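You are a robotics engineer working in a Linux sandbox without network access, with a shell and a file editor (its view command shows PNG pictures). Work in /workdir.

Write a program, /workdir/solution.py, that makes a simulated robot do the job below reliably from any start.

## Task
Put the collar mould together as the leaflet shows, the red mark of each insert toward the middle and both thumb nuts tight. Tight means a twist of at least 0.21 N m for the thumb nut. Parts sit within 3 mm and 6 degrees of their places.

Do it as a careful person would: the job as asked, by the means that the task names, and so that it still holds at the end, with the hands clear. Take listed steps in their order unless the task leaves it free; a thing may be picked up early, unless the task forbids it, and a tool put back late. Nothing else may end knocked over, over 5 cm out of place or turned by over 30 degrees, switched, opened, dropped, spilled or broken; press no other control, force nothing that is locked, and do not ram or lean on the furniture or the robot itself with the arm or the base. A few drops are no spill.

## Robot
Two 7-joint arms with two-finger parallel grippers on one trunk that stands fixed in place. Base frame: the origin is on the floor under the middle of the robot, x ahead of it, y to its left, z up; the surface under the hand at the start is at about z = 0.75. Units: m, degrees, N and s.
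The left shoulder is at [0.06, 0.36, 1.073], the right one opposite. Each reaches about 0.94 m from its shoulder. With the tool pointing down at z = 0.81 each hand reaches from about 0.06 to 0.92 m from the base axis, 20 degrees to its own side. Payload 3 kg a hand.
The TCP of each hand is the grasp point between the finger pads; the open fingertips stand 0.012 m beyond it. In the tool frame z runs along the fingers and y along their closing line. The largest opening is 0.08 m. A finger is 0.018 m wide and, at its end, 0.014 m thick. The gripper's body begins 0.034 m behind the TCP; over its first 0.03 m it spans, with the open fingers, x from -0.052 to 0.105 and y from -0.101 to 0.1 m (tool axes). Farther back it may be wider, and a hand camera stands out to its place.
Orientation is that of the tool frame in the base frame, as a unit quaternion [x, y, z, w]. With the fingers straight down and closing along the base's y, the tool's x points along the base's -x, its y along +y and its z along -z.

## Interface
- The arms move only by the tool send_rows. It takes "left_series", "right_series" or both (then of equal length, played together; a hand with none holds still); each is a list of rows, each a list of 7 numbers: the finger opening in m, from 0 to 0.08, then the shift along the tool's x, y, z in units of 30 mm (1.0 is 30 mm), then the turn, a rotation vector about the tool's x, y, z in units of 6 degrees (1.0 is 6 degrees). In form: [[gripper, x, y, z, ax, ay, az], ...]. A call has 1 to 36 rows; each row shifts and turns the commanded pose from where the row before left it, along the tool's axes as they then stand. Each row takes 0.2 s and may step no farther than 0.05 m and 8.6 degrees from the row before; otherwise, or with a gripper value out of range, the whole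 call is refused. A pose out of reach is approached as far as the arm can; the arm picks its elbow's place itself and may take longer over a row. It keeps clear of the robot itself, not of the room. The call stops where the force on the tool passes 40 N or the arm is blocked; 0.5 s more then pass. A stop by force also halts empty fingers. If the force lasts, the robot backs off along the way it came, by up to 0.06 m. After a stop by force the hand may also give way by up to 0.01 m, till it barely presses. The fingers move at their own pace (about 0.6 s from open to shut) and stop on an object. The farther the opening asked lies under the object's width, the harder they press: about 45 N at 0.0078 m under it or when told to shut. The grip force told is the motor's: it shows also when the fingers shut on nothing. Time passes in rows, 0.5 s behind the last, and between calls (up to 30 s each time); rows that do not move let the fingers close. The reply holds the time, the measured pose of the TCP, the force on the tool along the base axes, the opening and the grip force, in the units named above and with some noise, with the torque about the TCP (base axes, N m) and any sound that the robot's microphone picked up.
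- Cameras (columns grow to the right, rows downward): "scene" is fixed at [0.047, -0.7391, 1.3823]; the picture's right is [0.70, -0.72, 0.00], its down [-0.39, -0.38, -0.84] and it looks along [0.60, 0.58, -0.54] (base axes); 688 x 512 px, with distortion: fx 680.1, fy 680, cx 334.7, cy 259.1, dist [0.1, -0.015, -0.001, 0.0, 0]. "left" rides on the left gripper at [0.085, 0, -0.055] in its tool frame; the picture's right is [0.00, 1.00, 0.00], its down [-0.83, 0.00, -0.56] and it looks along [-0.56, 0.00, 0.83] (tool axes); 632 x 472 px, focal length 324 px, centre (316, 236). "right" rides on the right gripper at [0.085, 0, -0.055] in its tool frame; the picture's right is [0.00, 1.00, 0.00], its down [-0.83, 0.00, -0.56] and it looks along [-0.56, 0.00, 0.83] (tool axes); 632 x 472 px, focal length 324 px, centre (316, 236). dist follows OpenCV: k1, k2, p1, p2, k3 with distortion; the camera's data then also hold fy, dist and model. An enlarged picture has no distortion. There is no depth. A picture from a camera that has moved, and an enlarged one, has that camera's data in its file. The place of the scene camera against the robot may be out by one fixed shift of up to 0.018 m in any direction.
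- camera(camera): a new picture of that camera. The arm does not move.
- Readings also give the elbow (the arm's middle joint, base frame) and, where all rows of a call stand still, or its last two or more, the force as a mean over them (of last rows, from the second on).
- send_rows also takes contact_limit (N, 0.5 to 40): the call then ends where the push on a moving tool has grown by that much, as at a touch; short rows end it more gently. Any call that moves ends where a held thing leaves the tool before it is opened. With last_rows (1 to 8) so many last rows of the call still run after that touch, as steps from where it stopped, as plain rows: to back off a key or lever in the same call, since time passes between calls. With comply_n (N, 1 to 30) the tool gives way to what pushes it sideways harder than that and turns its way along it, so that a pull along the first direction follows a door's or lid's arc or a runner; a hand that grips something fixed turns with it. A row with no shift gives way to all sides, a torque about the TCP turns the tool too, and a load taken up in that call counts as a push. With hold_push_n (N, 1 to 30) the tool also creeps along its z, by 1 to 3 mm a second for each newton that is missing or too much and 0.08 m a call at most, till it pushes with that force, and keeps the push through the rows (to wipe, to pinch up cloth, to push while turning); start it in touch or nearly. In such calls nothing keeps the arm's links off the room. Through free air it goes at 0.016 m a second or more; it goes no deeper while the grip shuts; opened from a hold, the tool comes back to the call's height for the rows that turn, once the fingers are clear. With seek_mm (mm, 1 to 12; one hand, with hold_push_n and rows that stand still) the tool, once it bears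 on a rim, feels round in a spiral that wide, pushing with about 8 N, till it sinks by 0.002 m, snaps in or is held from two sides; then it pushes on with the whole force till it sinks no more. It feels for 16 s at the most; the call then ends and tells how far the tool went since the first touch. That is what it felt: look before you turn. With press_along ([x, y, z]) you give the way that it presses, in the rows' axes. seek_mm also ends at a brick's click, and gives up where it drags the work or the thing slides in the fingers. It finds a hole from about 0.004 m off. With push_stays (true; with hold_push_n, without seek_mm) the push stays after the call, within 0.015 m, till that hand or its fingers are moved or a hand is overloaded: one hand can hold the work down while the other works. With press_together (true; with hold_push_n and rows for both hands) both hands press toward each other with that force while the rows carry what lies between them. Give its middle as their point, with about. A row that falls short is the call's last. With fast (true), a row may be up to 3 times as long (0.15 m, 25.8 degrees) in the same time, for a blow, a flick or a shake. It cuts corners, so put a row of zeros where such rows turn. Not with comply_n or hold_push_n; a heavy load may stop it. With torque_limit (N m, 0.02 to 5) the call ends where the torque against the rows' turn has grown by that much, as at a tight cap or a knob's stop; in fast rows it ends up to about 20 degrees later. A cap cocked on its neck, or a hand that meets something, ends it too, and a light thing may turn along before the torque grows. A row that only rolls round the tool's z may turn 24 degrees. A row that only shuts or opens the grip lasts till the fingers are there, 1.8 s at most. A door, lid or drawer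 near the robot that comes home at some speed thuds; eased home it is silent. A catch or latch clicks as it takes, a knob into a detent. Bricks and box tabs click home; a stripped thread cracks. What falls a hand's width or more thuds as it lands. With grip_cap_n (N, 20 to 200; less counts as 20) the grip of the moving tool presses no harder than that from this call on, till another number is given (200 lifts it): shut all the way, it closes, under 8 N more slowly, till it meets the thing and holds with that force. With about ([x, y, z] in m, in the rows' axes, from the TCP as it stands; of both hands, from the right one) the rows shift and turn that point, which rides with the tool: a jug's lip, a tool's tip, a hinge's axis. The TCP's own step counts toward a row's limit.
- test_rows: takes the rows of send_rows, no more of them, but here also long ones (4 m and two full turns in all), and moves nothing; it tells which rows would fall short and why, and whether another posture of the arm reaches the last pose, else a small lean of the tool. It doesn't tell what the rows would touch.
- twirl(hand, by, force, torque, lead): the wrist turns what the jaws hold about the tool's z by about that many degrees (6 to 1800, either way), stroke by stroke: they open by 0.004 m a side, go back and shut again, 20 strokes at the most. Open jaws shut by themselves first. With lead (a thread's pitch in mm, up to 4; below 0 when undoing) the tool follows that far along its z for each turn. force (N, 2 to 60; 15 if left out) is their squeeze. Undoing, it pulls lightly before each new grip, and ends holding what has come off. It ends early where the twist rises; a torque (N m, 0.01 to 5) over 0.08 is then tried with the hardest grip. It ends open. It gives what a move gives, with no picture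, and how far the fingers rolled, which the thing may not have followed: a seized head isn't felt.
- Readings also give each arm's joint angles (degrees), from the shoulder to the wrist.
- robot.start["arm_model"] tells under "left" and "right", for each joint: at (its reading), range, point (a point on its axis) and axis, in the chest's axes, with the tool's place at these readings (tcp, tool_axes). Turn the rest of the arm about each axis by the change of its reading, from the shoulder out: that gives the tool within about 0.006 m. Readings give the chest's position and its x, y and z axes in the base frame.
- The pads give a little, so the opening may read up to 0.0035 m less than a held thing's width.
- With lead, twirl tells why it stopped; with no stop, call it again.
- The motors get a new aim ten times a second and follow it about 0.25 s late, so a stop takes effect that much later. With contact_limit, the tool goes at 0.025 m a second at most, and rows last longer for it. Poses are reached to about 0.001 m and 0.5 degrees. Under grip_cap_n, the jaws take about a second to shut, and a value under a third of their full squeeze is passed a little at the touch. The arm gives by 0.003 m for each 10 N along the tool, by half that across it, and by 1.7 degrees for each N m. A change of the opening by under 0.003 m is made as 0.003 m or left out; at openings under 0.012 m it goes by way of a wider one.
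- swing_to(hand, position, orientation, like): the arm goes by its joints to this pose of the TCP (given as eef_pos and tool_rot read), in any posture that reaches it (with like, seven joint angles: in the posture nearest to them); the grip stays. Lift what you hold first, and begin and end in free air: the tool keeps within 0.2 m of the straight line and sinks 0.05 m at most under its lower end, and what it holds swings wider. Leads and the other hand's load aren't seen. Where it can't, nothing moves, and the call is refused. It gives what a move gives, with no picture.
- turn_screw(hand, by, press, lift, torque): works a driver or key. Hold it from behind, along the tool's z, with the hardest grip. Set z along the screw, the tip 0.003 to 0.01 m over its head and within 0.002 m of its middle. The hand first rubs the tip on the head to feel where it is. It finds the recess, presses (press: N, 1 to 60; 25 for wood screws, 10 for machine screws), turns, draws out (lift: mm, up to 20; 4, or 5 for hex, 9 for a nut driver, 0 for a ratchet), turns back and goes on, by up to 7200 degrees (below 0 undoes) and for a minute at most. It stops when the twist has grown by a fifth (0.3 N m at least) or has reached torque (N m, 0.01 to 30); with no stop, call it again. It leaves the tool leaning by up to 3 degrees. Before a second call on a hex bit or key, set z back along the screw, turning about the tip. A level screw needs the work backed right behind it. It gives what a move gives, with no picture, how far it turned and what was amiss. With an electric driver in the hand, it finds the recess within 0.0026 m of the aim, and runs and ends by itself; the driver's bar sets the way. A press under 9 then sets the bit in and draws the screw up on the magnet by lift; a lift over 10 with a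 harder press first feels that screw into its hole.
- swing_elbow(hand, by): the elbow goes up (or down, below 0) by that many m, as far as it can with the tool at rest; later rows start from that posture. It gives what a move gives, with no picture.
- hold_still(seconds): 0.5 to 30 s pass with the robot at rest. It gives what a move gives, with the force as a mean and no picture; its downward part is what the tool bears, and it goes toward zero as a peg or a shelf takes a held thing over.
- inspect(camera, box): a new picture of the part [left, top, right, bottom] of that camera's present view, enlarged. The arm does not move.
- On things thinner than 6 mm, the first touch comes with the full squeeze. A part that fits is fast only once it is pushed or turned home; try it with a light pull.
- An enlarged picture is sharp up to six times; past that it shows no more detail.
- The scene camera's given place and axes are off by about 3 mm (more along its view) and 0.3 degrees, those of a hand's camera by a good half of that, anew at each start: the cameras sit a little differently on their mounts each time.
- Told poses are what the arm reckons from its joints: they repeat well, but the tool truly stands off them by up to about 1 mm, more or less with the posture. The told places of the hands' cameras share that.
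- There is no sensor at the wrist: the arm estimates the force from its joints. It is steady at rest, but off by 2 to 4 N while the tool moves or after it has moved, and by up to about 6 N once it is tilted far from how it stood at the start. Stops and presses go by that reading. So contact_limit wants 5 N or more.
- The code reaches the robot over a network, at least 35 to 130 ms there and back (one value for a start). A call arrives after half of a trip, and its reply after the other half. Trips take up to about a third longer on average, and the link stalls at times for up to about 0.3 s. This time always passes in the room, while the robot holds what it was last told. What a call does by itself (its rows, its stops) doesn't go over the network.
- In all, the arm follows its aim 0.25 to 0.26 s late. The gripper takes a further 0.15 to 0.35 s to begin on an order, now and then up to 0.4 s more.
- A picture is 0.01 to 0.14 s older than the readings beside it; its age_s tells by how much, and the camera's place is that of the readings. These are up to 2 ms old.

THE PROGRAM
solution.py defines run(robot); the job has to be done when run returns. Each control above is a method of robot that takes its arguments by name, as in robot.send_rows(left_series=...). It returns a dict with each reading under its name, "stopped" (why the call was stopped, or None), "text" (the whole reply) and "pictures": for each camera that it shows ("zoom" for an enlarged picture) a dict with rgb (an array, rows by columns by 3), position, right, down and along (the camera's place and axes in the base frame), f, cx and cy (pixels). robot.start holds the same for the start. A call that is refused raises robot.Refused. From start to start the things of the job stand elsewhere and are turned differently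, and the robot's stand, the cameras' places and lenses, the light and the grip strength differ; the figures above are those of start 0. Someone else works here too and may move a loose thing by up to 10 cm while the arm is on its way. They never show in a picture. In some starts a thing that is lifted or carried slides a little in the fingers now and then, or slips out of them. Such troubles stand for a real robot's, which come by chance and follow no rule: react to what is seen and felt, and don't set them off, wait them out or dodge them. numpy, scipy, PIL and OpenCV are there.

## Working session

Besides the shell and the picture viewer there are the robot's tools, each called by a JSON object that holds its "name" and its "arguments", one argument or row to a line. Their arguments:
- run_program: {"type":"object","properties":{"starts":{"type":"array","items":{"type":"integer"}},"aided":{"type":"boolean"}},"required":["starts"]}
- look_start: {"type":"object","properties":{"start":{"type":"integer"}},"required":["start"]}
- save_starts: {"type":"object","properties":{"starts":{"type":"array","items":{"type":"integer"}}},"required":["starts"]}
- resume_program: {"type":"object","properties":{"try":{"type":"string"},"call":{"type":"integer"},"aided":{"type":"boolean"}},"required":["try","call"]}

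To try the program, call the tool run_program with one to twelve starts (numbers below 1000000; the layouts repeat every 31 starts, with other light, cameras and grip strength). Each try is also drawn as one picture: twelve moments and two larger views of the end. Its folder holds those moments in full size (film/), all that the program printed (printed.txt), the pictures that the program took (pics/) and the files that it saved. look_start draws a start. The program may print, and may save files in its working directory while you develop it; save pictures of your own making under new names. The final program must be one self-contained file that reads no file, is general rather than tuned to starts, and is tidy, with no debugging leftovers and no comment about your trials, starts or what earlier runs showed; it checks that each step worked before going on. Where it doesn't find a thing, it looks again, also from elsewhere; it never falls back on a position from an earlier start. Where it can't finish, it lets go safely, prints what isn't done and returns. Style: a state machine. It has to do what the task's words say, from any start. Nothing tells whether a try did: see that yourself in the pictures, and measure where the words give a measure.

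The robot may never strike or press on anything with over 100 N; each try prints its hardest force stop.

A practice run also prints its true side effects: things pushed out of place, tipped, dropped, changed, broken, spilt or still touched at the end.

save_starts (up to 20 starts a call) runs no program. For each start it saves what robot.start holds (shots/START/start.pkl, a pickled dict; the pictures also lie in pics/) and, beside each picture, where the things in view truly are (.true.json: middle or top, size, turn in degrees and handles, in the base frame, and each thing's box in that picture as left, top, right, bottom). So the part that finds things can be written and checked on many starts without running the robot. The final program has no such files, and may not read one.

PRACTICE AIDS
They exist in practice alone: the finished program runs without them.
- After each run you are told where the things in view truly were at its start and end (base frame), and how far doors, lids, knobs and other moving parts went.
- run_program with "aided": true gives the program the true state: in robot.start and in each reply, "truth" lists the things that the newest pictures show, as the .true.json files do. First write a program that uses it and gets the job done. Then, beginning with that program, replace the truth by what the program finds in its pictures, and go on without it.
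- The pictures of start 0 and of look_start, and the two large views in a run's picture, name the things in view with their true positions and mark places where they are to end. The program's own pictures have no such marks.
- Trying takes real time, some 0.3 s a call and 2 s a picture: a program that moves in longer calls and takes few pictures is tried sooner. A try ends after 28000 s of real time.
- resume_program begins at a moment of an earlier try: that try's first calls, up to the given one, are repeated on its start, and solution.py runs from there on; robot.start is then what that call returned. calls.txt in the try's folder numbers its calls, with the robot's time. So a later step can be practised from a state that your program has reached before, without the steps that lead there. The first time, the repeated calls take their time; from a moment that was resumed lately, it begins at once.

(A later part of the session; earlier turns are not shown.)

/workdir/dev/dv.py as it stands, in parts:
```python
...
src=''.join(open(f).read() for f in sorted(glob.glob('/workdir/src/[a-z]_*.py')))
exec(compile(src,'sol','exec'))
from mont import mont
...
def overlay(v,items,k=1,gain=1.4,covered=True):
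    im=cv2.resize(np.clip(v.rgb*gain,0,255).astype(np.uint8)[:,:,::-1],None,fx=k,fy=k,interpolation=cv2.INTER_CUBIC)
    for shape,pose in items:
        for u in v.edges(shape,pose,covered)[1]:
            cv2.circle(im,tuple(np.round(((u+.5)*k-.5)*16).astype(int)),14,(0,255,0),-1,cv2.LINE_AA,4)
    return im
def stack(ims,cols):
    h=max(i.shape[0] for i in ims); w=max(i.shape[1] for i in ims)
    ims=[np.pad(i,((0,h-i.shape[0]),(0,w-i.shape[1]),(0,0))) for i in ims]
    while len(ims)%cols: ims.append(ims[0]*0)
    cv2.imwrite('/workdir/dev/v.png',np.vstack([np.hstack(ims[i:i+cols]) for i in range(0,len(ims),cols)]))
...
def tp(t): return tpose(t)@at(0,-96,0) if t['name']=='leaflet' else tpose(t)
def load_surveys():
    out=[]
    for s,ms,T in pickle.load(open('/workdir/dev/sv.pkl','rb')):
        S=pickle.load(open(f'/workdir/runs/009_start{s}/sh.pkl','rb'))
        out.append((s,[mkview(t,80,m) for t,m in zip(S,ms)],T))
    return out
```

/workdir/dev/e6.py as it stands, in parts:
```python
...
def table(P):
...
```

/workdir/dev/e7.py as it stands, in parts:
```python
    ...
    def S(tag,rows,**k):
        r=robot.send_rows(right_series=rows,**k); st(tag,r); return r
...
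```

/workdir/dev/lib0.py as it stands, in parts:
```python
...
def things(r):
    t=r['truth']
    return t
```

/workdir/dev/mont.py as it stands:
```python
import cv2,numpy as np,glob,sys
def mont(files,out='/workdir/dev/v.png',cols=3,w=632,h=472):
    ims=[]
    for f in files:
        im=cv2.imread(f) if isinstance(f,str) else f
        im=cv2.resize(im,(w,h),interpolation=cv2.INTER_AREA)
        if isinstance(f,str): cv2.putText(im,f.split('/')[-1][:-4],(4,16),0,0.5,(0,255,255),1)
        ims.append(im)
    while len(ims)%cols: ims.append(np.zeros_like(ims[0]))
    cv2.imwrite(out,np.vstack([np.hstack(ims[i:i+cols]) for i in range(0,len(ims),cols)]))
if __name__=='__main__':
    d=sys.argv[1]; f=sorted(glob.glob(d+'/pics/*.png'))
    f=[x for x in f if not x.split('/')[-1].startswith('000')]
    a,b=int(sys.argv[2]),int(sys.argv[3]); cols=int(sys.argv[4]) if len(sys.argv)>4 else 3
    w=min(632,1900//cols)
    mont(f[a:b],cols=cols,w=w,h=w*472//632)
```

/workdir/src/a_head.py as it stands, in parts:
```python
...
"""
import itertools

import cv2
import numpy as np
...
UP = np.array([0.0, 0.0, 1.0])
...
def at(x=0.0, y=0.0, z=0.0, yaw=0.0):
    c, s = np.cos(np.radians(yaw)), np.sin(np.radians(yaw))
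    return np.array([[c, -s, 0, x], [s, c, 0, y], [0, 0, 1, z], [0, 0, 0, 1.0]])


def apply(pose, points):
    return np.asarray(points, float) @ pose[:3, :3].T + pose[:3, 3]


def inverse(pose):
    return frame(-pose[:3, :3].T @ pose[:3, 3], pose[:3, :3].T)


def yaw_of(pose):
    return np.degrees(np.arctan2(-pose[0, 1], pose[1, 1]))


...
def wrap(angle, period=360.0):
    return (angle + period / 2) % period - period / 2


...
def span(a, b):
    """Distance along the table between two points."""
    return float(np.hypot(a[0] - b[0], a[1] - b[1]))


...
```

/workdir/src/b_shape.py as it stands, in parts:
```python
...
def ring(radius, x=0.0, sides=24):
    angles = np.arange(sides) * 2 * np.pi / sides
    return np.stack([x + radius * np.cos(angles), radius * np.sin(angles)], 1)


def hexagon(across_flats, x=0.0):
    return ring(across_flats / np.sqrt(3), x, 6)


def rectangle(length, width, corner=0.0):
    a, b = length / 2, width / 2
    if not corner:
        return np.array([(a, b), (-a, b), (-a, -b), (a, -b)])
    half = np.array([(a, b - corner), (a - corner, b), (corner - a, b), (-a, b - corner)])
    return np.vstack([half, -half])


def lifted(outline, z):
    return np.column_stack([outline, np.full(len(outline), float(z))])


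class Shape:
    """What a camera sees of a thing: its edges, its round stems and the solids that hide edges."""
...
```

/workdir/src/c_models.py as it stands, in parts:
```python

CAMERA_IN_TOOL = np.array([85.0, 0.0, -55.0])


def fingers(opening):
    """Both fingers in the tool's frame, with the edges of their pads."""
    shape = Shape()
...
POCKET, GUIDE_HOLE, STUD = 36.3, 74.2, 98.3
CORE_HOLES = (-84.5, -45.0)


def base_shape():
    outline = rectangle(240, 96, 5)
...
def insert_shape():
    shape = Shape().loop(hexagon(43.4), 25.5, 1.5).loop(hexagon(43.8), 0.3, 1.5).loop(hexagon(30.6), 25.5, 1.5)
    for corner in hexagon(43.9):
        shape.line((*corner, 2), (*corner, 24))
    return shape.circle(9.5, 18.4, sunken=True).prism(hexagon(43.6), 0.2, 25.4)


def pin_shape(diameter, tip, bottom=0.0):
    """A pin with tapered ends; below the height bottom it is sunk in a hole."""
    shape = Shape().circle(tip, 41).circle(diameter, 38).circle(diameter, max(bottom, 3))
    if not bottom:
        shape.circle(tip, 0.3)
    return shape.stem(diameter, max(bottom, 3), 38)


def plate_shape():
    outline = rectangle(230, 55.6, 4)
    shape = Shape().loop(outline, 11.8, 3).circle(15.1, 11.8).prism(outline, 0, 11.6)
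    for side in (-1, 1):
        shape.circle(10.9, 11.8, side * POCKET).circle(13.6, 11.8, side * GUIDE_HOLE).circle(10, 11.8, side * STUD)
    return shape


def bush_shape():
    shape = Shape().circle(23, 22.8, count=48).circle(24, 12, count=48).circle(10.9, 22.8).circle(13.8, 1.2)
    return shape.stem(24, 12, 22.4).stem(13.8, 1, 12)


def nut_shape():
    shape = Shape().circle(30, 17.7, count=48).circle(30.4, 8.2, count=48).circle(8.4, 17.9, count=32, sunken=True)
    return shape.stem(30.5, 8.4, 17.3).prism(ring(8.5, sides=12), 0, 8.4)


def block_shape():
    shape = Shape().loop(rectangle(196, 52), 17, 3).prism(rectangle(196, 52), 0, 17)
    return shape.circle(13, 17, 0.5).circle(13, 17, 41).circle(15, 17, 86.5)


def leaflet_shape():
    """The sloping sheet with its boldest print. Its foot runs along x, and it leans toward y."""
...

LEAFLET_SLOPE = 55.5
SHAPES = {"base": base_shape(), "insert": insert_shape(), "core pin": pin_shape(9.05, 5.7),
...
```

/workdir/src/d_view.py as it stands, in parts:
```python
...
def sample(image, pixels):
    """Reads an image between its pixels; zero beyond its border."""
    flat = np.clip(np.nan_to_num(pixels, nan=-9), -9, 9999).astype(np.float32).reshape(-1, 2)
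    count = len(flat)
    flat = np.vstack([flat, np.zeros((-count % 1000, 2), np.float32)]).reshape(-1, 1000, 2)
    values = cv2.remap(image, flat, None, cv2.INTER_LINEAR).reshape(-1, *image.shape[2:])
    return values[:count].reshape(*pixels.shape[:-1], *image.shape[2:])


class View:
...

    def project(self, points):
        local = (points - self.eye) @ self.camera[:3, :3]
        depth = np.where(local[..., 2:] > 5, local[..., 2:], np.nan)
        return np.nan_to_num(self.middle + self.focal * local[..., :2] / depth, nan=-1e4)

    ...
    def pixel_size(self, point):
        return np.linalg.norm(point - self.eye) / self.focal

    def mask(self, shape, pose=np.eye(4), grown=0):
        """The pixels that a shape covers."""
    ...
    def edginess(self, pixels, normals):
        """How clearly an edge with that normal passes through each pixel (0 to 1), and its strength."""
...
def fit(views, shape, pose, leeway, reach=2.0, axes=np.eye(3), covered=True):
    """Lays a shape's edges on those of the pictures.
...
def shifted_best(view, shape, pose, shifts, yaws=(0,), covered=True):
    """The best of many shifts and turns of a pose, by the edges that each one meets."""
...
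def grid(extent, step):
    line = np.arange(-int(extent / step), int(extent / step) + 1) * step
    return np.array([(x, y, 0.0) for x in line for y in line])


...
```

View /workdir/dev/v.png

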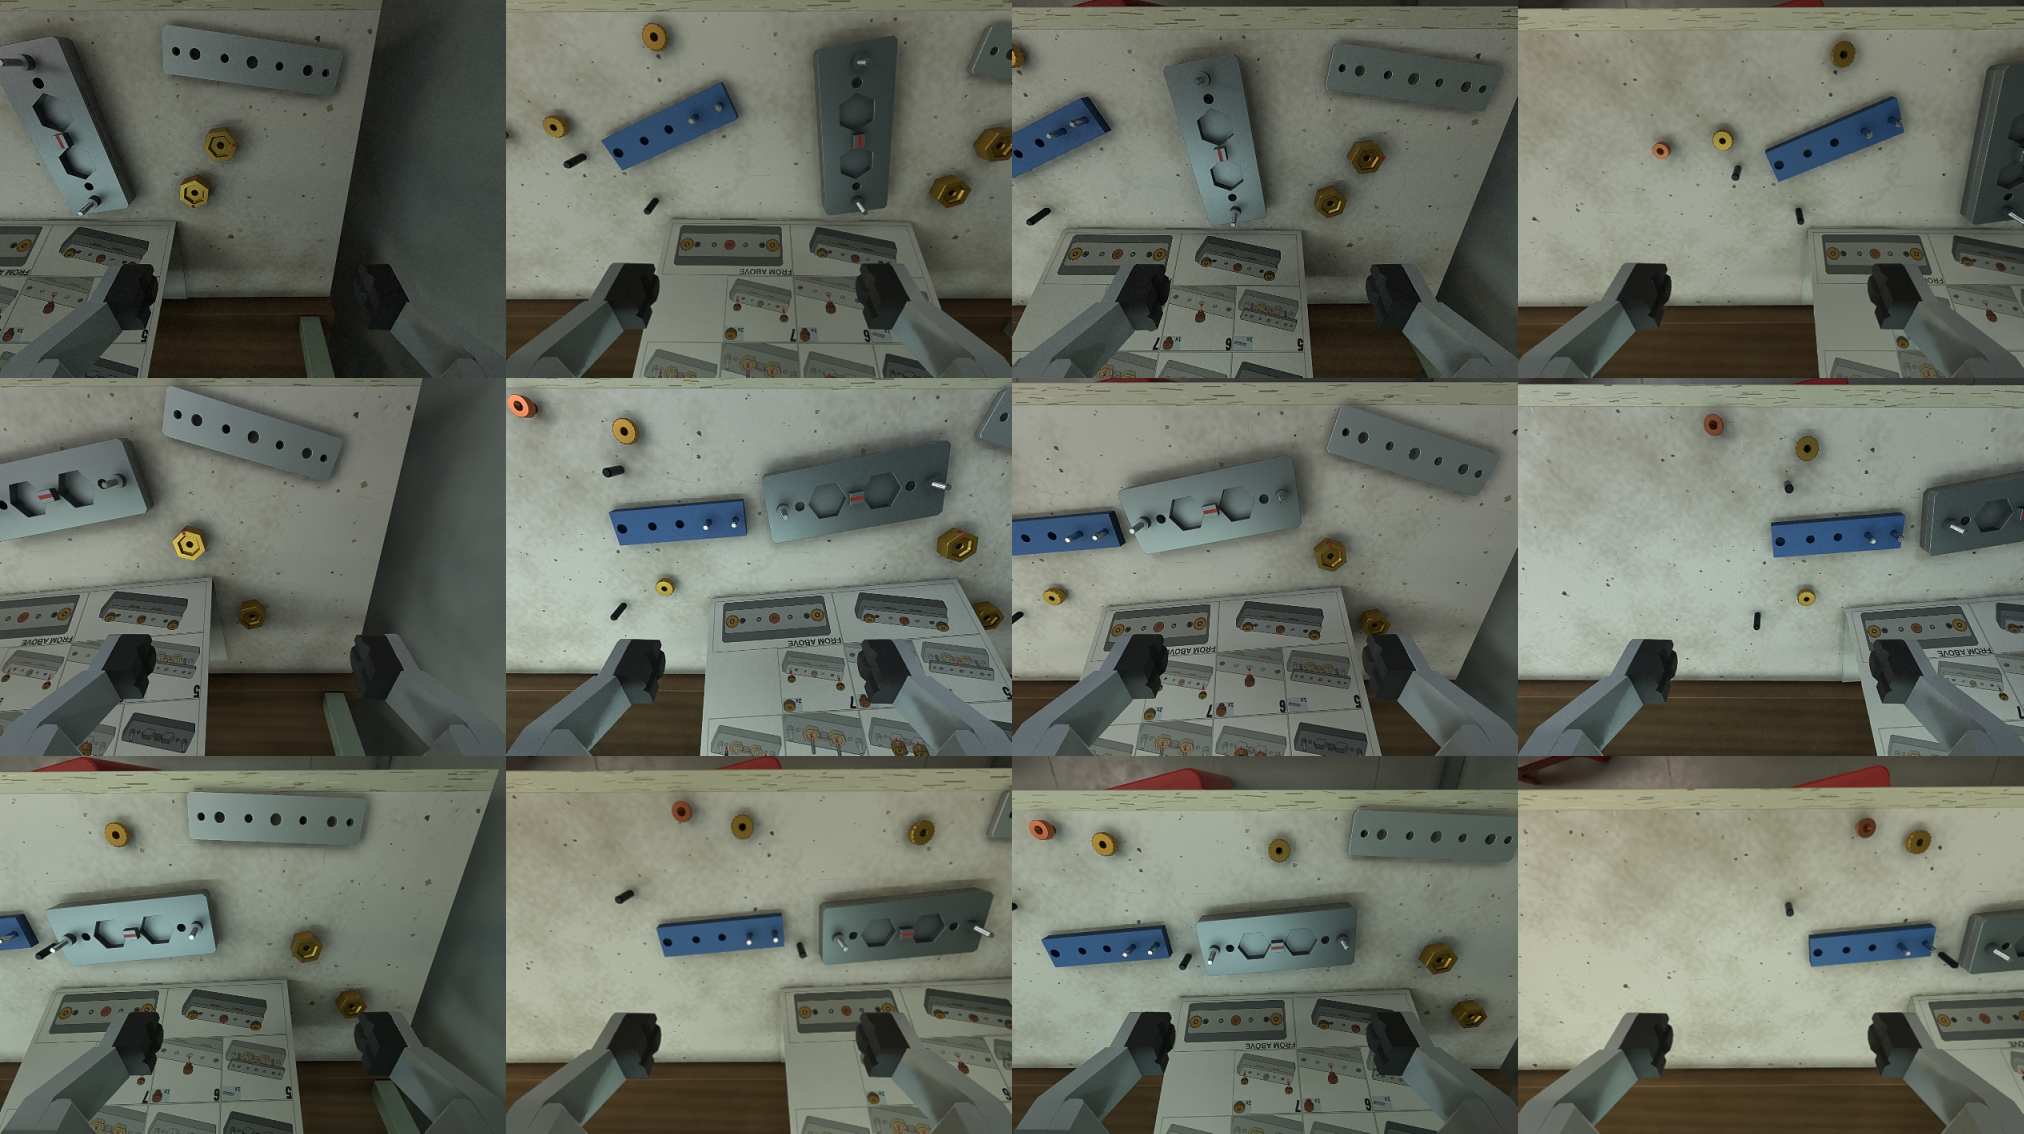

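```bash
cd /workdir; python - <<'E'
import re
s=open('src/c_models.py').read()
s=s.replace('''
CAMERA_IN_TOOL = np.array([85.0, 0.0, -55.0])


def fingers''','''

# ---------------------------------------------------------------- the parts

def fingers''')
i=s.index('LEAFLET_SLOPE = 55.5')
s=s[:i]+'''@dataclass(frozen=True, eq=False)
class Kind:
    name: str
    shape: Shape
    count: int
    tint: str
    period: float           # turn after which its outline repeats; 0 for a round thing
    top: float              # height of the face by which it is recognised
    face: np.ndarray        # outline of that face
    width: float = 0.0      # between the fingers
    hold: float = 0.0       # height of the grasp point above its foot
    play: float = 0.0       # opening beyond its width when it is let go in the mould


BASE = Kind("mould base", base_shape(), 1, "steel", 180, 30, rectangle(240, 96, 5), 16, 44, 14)
PLATE = Kind("cover plate", plate_shape(), 1, "steel", 180, 11.8, rectangle(230, 56), 56, 14, 14)
BLOCK = Kind("pin block", block_shape(), 1, "blue", 360, 17, rectangle(196, 52))
INSERT = Kind("cavity insert", insert_shape(), 2, "brass", 60, 25.5, hexagon(43), 44, 28, 12)
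NUT = Kind("thumb nut", nut_shape(), 2, "brass", 0, 17.8, ring(14), 30.5, 19, 8)
BUSH = Kind("sprue bush", bush_shape(), 1, "copper", 0, 22.8, ring(11), 24, 25, 10)
GUIDE_PIN = Kind("guide pin", pin_shape(11.95, 8.6), 2, "black", 0, 38, ring(4), 12, 36, 10)
CORE_PIN = Kind("core pin", pin_shape(9.05, 5.7), 2, "steel", 0, 38, ring(4), 9, 41, 11)
LEAFLET = Kind("leaflet", leaflet_shape(), 1, "copper", 360, 38.7, ring(6))


@dataclass(eq=False)
class Thing:
    kind: Kind
    pose: np.ndarray

    @property
    def place(self):
        return self.pose[:3, 3]


def among(kind, pose, others):
    """The shape of a thing at this pose, with the things around it that may hide its edges."""
    shape = Shape().add(kind.shape, np.eye(4))
    for other in others:
        if span(other.place, pose[:3, 3]) < 260:
            shape.add(other.kind.shape, inverse(pose) @ other.pose, edges=False)
    return shape
'''
s=s.replace("CORE_HOLES = (-84.5, -45.0)\n","CORE_HOLES = (-84.5, -45.0)\nLEAFLET_SLOPE = 55.5\nPRINTED_BUSH = (102.0, 26.6)\n")
open('src/c_models.py','w').write(s)
s=open('src/a_head.py').read()
s=s.replace("import itertools\n","import itertools\nfrom dataclasses import dataclass\n")
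open('src/a_head.py','w').write(s)
s=open('src/d_view.py').read()
s=s.replace('''    def project(self, points):''','''    def tints(self):
        """For each tint, the pixels that have it, judged against the colour of the table."""
        tone = np.log(cv2.GaussianBlur(self.rgb, (0, 0), 0.8) + 6)
        low, high = np.percentile(tone[..., 1], (55, 90))
        tone -= np.median(tone[(tone[..., 1] >= low) & (tone[..., 1] <= high)], 0)
        light, red, blue = tone[..., 1], tone[..., 0] - tone[..., 1], tone[..., 2] - tone[..., 1]
        grey = (np.abs(red) < 0.3) & (np.abs(blue) < 0.3)
        return {"brass": (blue < -0.38) & (red < -0.65 * blue), "blue": blue - red > 0.45, "steel": grey,
                "copper": (red > 0.22) & (red > -0.65 * blue) & (blue < -0.08), "black": grey & (light < -0.75)}

    def project(self, points):''')
open('src/d_view.py','w').write(s)
E
cat > src/e_search.py <<'E'


# ---------------------------------------------------------------- finding things

CELL = 2.5
CORNER = np.array([150.0, -750.0])
CELLS = np.stack(np.meshgrid(np.arange(380), np.arange(580), [0], indexing="ij"), -1)[:, :, 0] * CELL + [*CORNER, 0]
LEVEL = (2, 2, 0.5, 0.1, 0.1, 3)


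class Search:
    """Looks for things in pictures taken from high above the table."""

    def __init__(self, views, known=()):
        self.views = views
        self.tints = [view.tints() for view in views]
        self.free = [~view.mask(view.cover, grown=5) for view in views]
        self.things = []
        for thing in known:
            self.note(thing)

    def note(self, thing):
        self.things.append(thing)
        for view, free in zip(self.views, self.free):
            free &= ~view.mask(thing.kind.shape, thing.pose, grown=2)

    def chart(self, kind, z):
        """The level z from above: the direction of its edges in two layers, and the kind's tint in a third."""
        total, seen = 0.0, 0.0
        for view, tints, free in zip(self.views, self.tints, self.free):
            layers = sample(np.dstack([view.rgb, tints[kind.tint]]).astype(np.float32), view.project(CELLS + UP * z))
            valid = sample(free.astype(np.float32), view.project(CELLS + UP * z)) > 0.99
            valid = cv2.erode(valid.astype(np.float32), np.ones((3, 3)))
            tone = np.log(layers[..., :3] + 20)
            dx, dy = cv2.Sobel(tone, -1, 0, 1, scale=1 / 8), cv2.Sobel(tone, -1, 1, 0, scale=1 / 8)
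            energy = (dx * dx + dy * dy).sum(2) + 0.04 ** 2
            edges = np.dstack([(dx * dx - dy * dy).sum(2), (2 * dx * dy).sum(2)]) / energy[..., None]
            total = total + np.dstack([edges, layers[..., 3]]) * valid[..., None]
            seen = seen + valid
        return (total / np.maximum(seen, 1)[..., None]).astype(np.float32)

    def likeness(self, kind):
        """For each cell, how well the kind's top face matches there, and at which yaw."""
        half = int(np.linalg.norm(kind.face, axis=1).max() / CELL) + 3
        small = kind in (GUIDE_PIN, LEAFLET)
        levels = (5, 20, 36) if kind is GUIDE_PIN else (kind.top,)
        chart = np.pad(np.mean([self.chart(kind, z) for z in levels], 0), ((half, half), (half, half), (0, 0)))
        on_top = np.abs(kind.shape.points[:, 2] - kind.top) < 0.5
        yaws = [0] if small or not kind.period else np.arange(0, kind.period, 200 / half)
        maps = []
        for yaw in yaws:
            pattern = np.zeros((2 * half + 1, 2 * half + 1, 3), np.float32)
            face = np.zeros(pattern.shape[:2], np.uint8)
            outline = apply(at(yaw=yaw), lifted(kind.face, 0))[:, 1::-1] / CELL + half
            cv2.fillConvexPoly(face, np.round(outline).astype(np.int32), 1)
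            pattern[..., 2] = face / face.sum() * (1.0 if small else 0.2 if kind.tint == "steel" else 0.6)
            if not small:
                cells = np.round(apply(at(yaw=yaw), kind.shape.points[on_top]) / CELL).astype(int) + half
                x, y = apply(at(yaw=yaw), kind.shape.tangents[on_top])[:, :2].T
                np.add.at(pattern, (cells[:, 0], cells[:, 1]), np.column_stack([y * y - x * x, -2 * x * y, 0 * x]) / len(x))
            maps.append(cv2.matchTemplate(chart, pattern, cv2.TM_CCORR))
        return np.max(maps, 0), np.array(yaws)[np.argmax(maps, 0)]

    def tinted(self, kind, pose):
        """The share of the top face that has the kind's tint."""
        points = apply(pose, lifted(np.vstack([kind.face * share for share in (0.6, 0.75, 0.9)]), kind.top))
        hits = [sample(np.dstack([tints[kind.tint] & free, free]).astype(np.float32), view.project(points))
                for view, tints, free in zip(self.views, self.tints, self.free)]
        tinted, seen = np.vstack(hits).sum(0)
        return tinted / max(seen, len(points) / 2)

    def settle(self, kind, guess):
        """Fits the kind near a guess. Returns the pose and the share of its edges found."""
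        shape, turns = among(kind, guess, self.things), (0,)
        view = max(self.views, key=lambda v: len(v.edges(shape, guess)[0]) / v.pixel_size(guess[:3, 3]))
        if kind is LEAFLET:
            guesses = [at(*guess[:2, 3], 0, yaw) @ at(*np.negative(PRINTED_BUSH)) for yaw in range(-111, -68, 3)]
            guess = max(guesses, key=lambda pose: view.edginess(*view.edges(shape, pose)[1:])[0].sum())
        elif kind.period:
            turns = np.array([-1, 0, 1]) * 150 / np.linalg.norm(kind.face, axis=1).max()
        pose = shifted_best(view, shape, guess, grid(5, 1), turns)
        return fit(self.views, shape, pose, LEVEL, 3)

    def find(self, kind, count):
        """Finds up to that many more things of a kind."""
        if count <= 0:
            return []
        likeness, yaws = self.likeness(kind)
        found = []
        for _ in range(count + (12 if kind is LEAFLET else 3)):
            cell = np.unravel_index(likeness.argmax(), likeness.shape)
            if likeness[cell] < 0.3:
                break
            pose, share = self.settle(kind, at(*CELLS[cell], yaws[cell]))
            tinted = 1.0 if kind is LEAFLET else self.tinted(kind, pose)
            DBG.append((kind, pose, likeness[cell], share, tinted))
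            if share > 0.3 and tinted > 0.6:
                found.append((share + likeness[cell], Thing(kind, pose)))
            likeness[np.linalg.norm(CELLS - CELLS[cell], axis=2) < max(14, np.ptp(kind.face[:, 1]))] = 0
        found = [thing for _, thing in sorted(found, key=lambda entry: -entry[0])[:count]]
        for thing in found:
            self.note(thing)
        return found
E
cd dev; sed -i 's/^exec(compile(src/DBG=[]\nexec(compile(src/' dv.py
cat > t11.py <<'E'
from dv import *
import time
for s,vs,T in load_surveys():
    if len(sys.argv)>1 and str(s) not in sys.argv[1:]: continue
    t0=time.time(); S=Search(vs); print('==',s)
    for k in (BASE,BLOCK,LEAFLET,PLATE,INSERT,NUT,BUSH,GUIDE_PIN):
        DBG.clear(); t1=time.time(); f=S.find(k,k.count); out=[]
        for _,p,l,sh,ti in DBG:
            c=[tp(t) for t in T if t['name']==k.name]
            g=min(c,key=lambda q:span(q[:3,3],p[:3,3])) if c else np.eye(4); d=span(g[:3,3],p[:3,3])
            ch=any(t.pose is p for t in f)
            if d<8 or ch: out.append('[%s d%.1f a%.1f l%.2f s%.2f t%.2f]'%('' if ch and d<8 else 'WRONG' if ch else 'MISSED',d,wrap(yaw_of(p)-yaw_of(g),k.period or .01),l,sh,ti))
            elif sh>.25 and ti>.5: out.append('(l%.2f s%.2f t%.2f)'%(l,sh,ti))
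        print('%-8s %.1fs'%(k.name[:8],time.time()-t1),len(f),' '.join(out))
E
python t11.py 31 32 36
```

```text
== 31
mould ba 1.8s 1 [ d0.6 a-0.1 l0.77 s0.59 t1.00]
pin bloc 2.0s 1 [ d0.8 a0.5 l1.45 s0.67 t1.00] (l0.78 s0.38 t0.60)
leaflet  0.6s 0 (l1.00 s0.25 t1.00) (l1.00 s0.27 t1.00) (l1.00 s0.29 t1.00) (l1.00 s0.27 t1.00)
cover pl 1.4s 1 [ d0.5 a0.3 l0.80 s0.85 t1.00] (l0.55 s0.34 t1.00) (l0.54 s0.45 t1.00) (l0.52 s0.37 t0.89)
cavity i 0.5s 2 [ d0.6 a-0.2 l1.17 s0.67 t0.85] [ d0.2 a0.9 l1.15 s0.67 t0.89]
thumb nu 0.3s 2 [ d0.9 a-0.0 l1.42 s0.55 t0.98] [ d0.5 a0.0 l1.24 s0.54 t1.00]
sprue bu 0.3s 1 [ d0.8 a0.0 l1.38 s0.87 t1.00]
guide pi 0.6s 0 
== 32
mould ba 1.8s 1 [ d0.8 a0.2 l0.80 s0.63 t1.00]
pin bloc 2.0s 1 [ d2.4 a-179.8 l1.38 s0.65 t1.00] (l0.82 s0.45 t0.52) (l0.51 s0.30 t0.58)Traceback (most recent call last):
  File "/workdir/dev/t11.py", line 7, in <module>
    DBG.clear(); t1=time.time(); f=S.find(k,k.count); out=[]
                                   ~~~~~~^^^^^^^^^^^
  File "sol", line 579, in find
  File "sol", line 563, in settle
  File "sol", line 563, in <lambda>
  File "sol", line 397, in edginess
  File "sol", line 319, in sample
cv2.error: OpenCV(4.12.0) /io/opencv/modules/imgproc/src/imgwarp.cpp:1703: error: (-215:Assertion failed) !_map1.empty() in function 'remap'
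```

```bash
cd /workdir; python - <<'E'
s=open('src/d_view.py').read()
s=s.replace("np.zeros((-count % 1000, 2), np.float32)","np.zeros((1000 - count % 1000, 2), np.float32)")
open('src/d_view.py','w').write(s)
E
cd dev; cat > t12.py <<'E'
from dv import *
SV=load_surveys(); ims=[]
for s,vs,T in (SV[0],SV[5]):
    v=vs[1]; it=[(k.shape,tp(t)) for t in T for k in (LEAFLET,BLOCK,GUIDE_PIN) if t['name']==k.name]
    ims.append(overlay(v,it,1.6))
    t=v.tints(); m=np.dstack([t['black'],t['brass'],t['copper']]).astype(np.uint8)*200+t['blue'][...,None].astype(np.uint8)*50
    ims.append(cv2.resize(m,None,fx=1.6,fy=1.6))
stack(ims,2)
E
python t12.py
```

```text
(no output)
```

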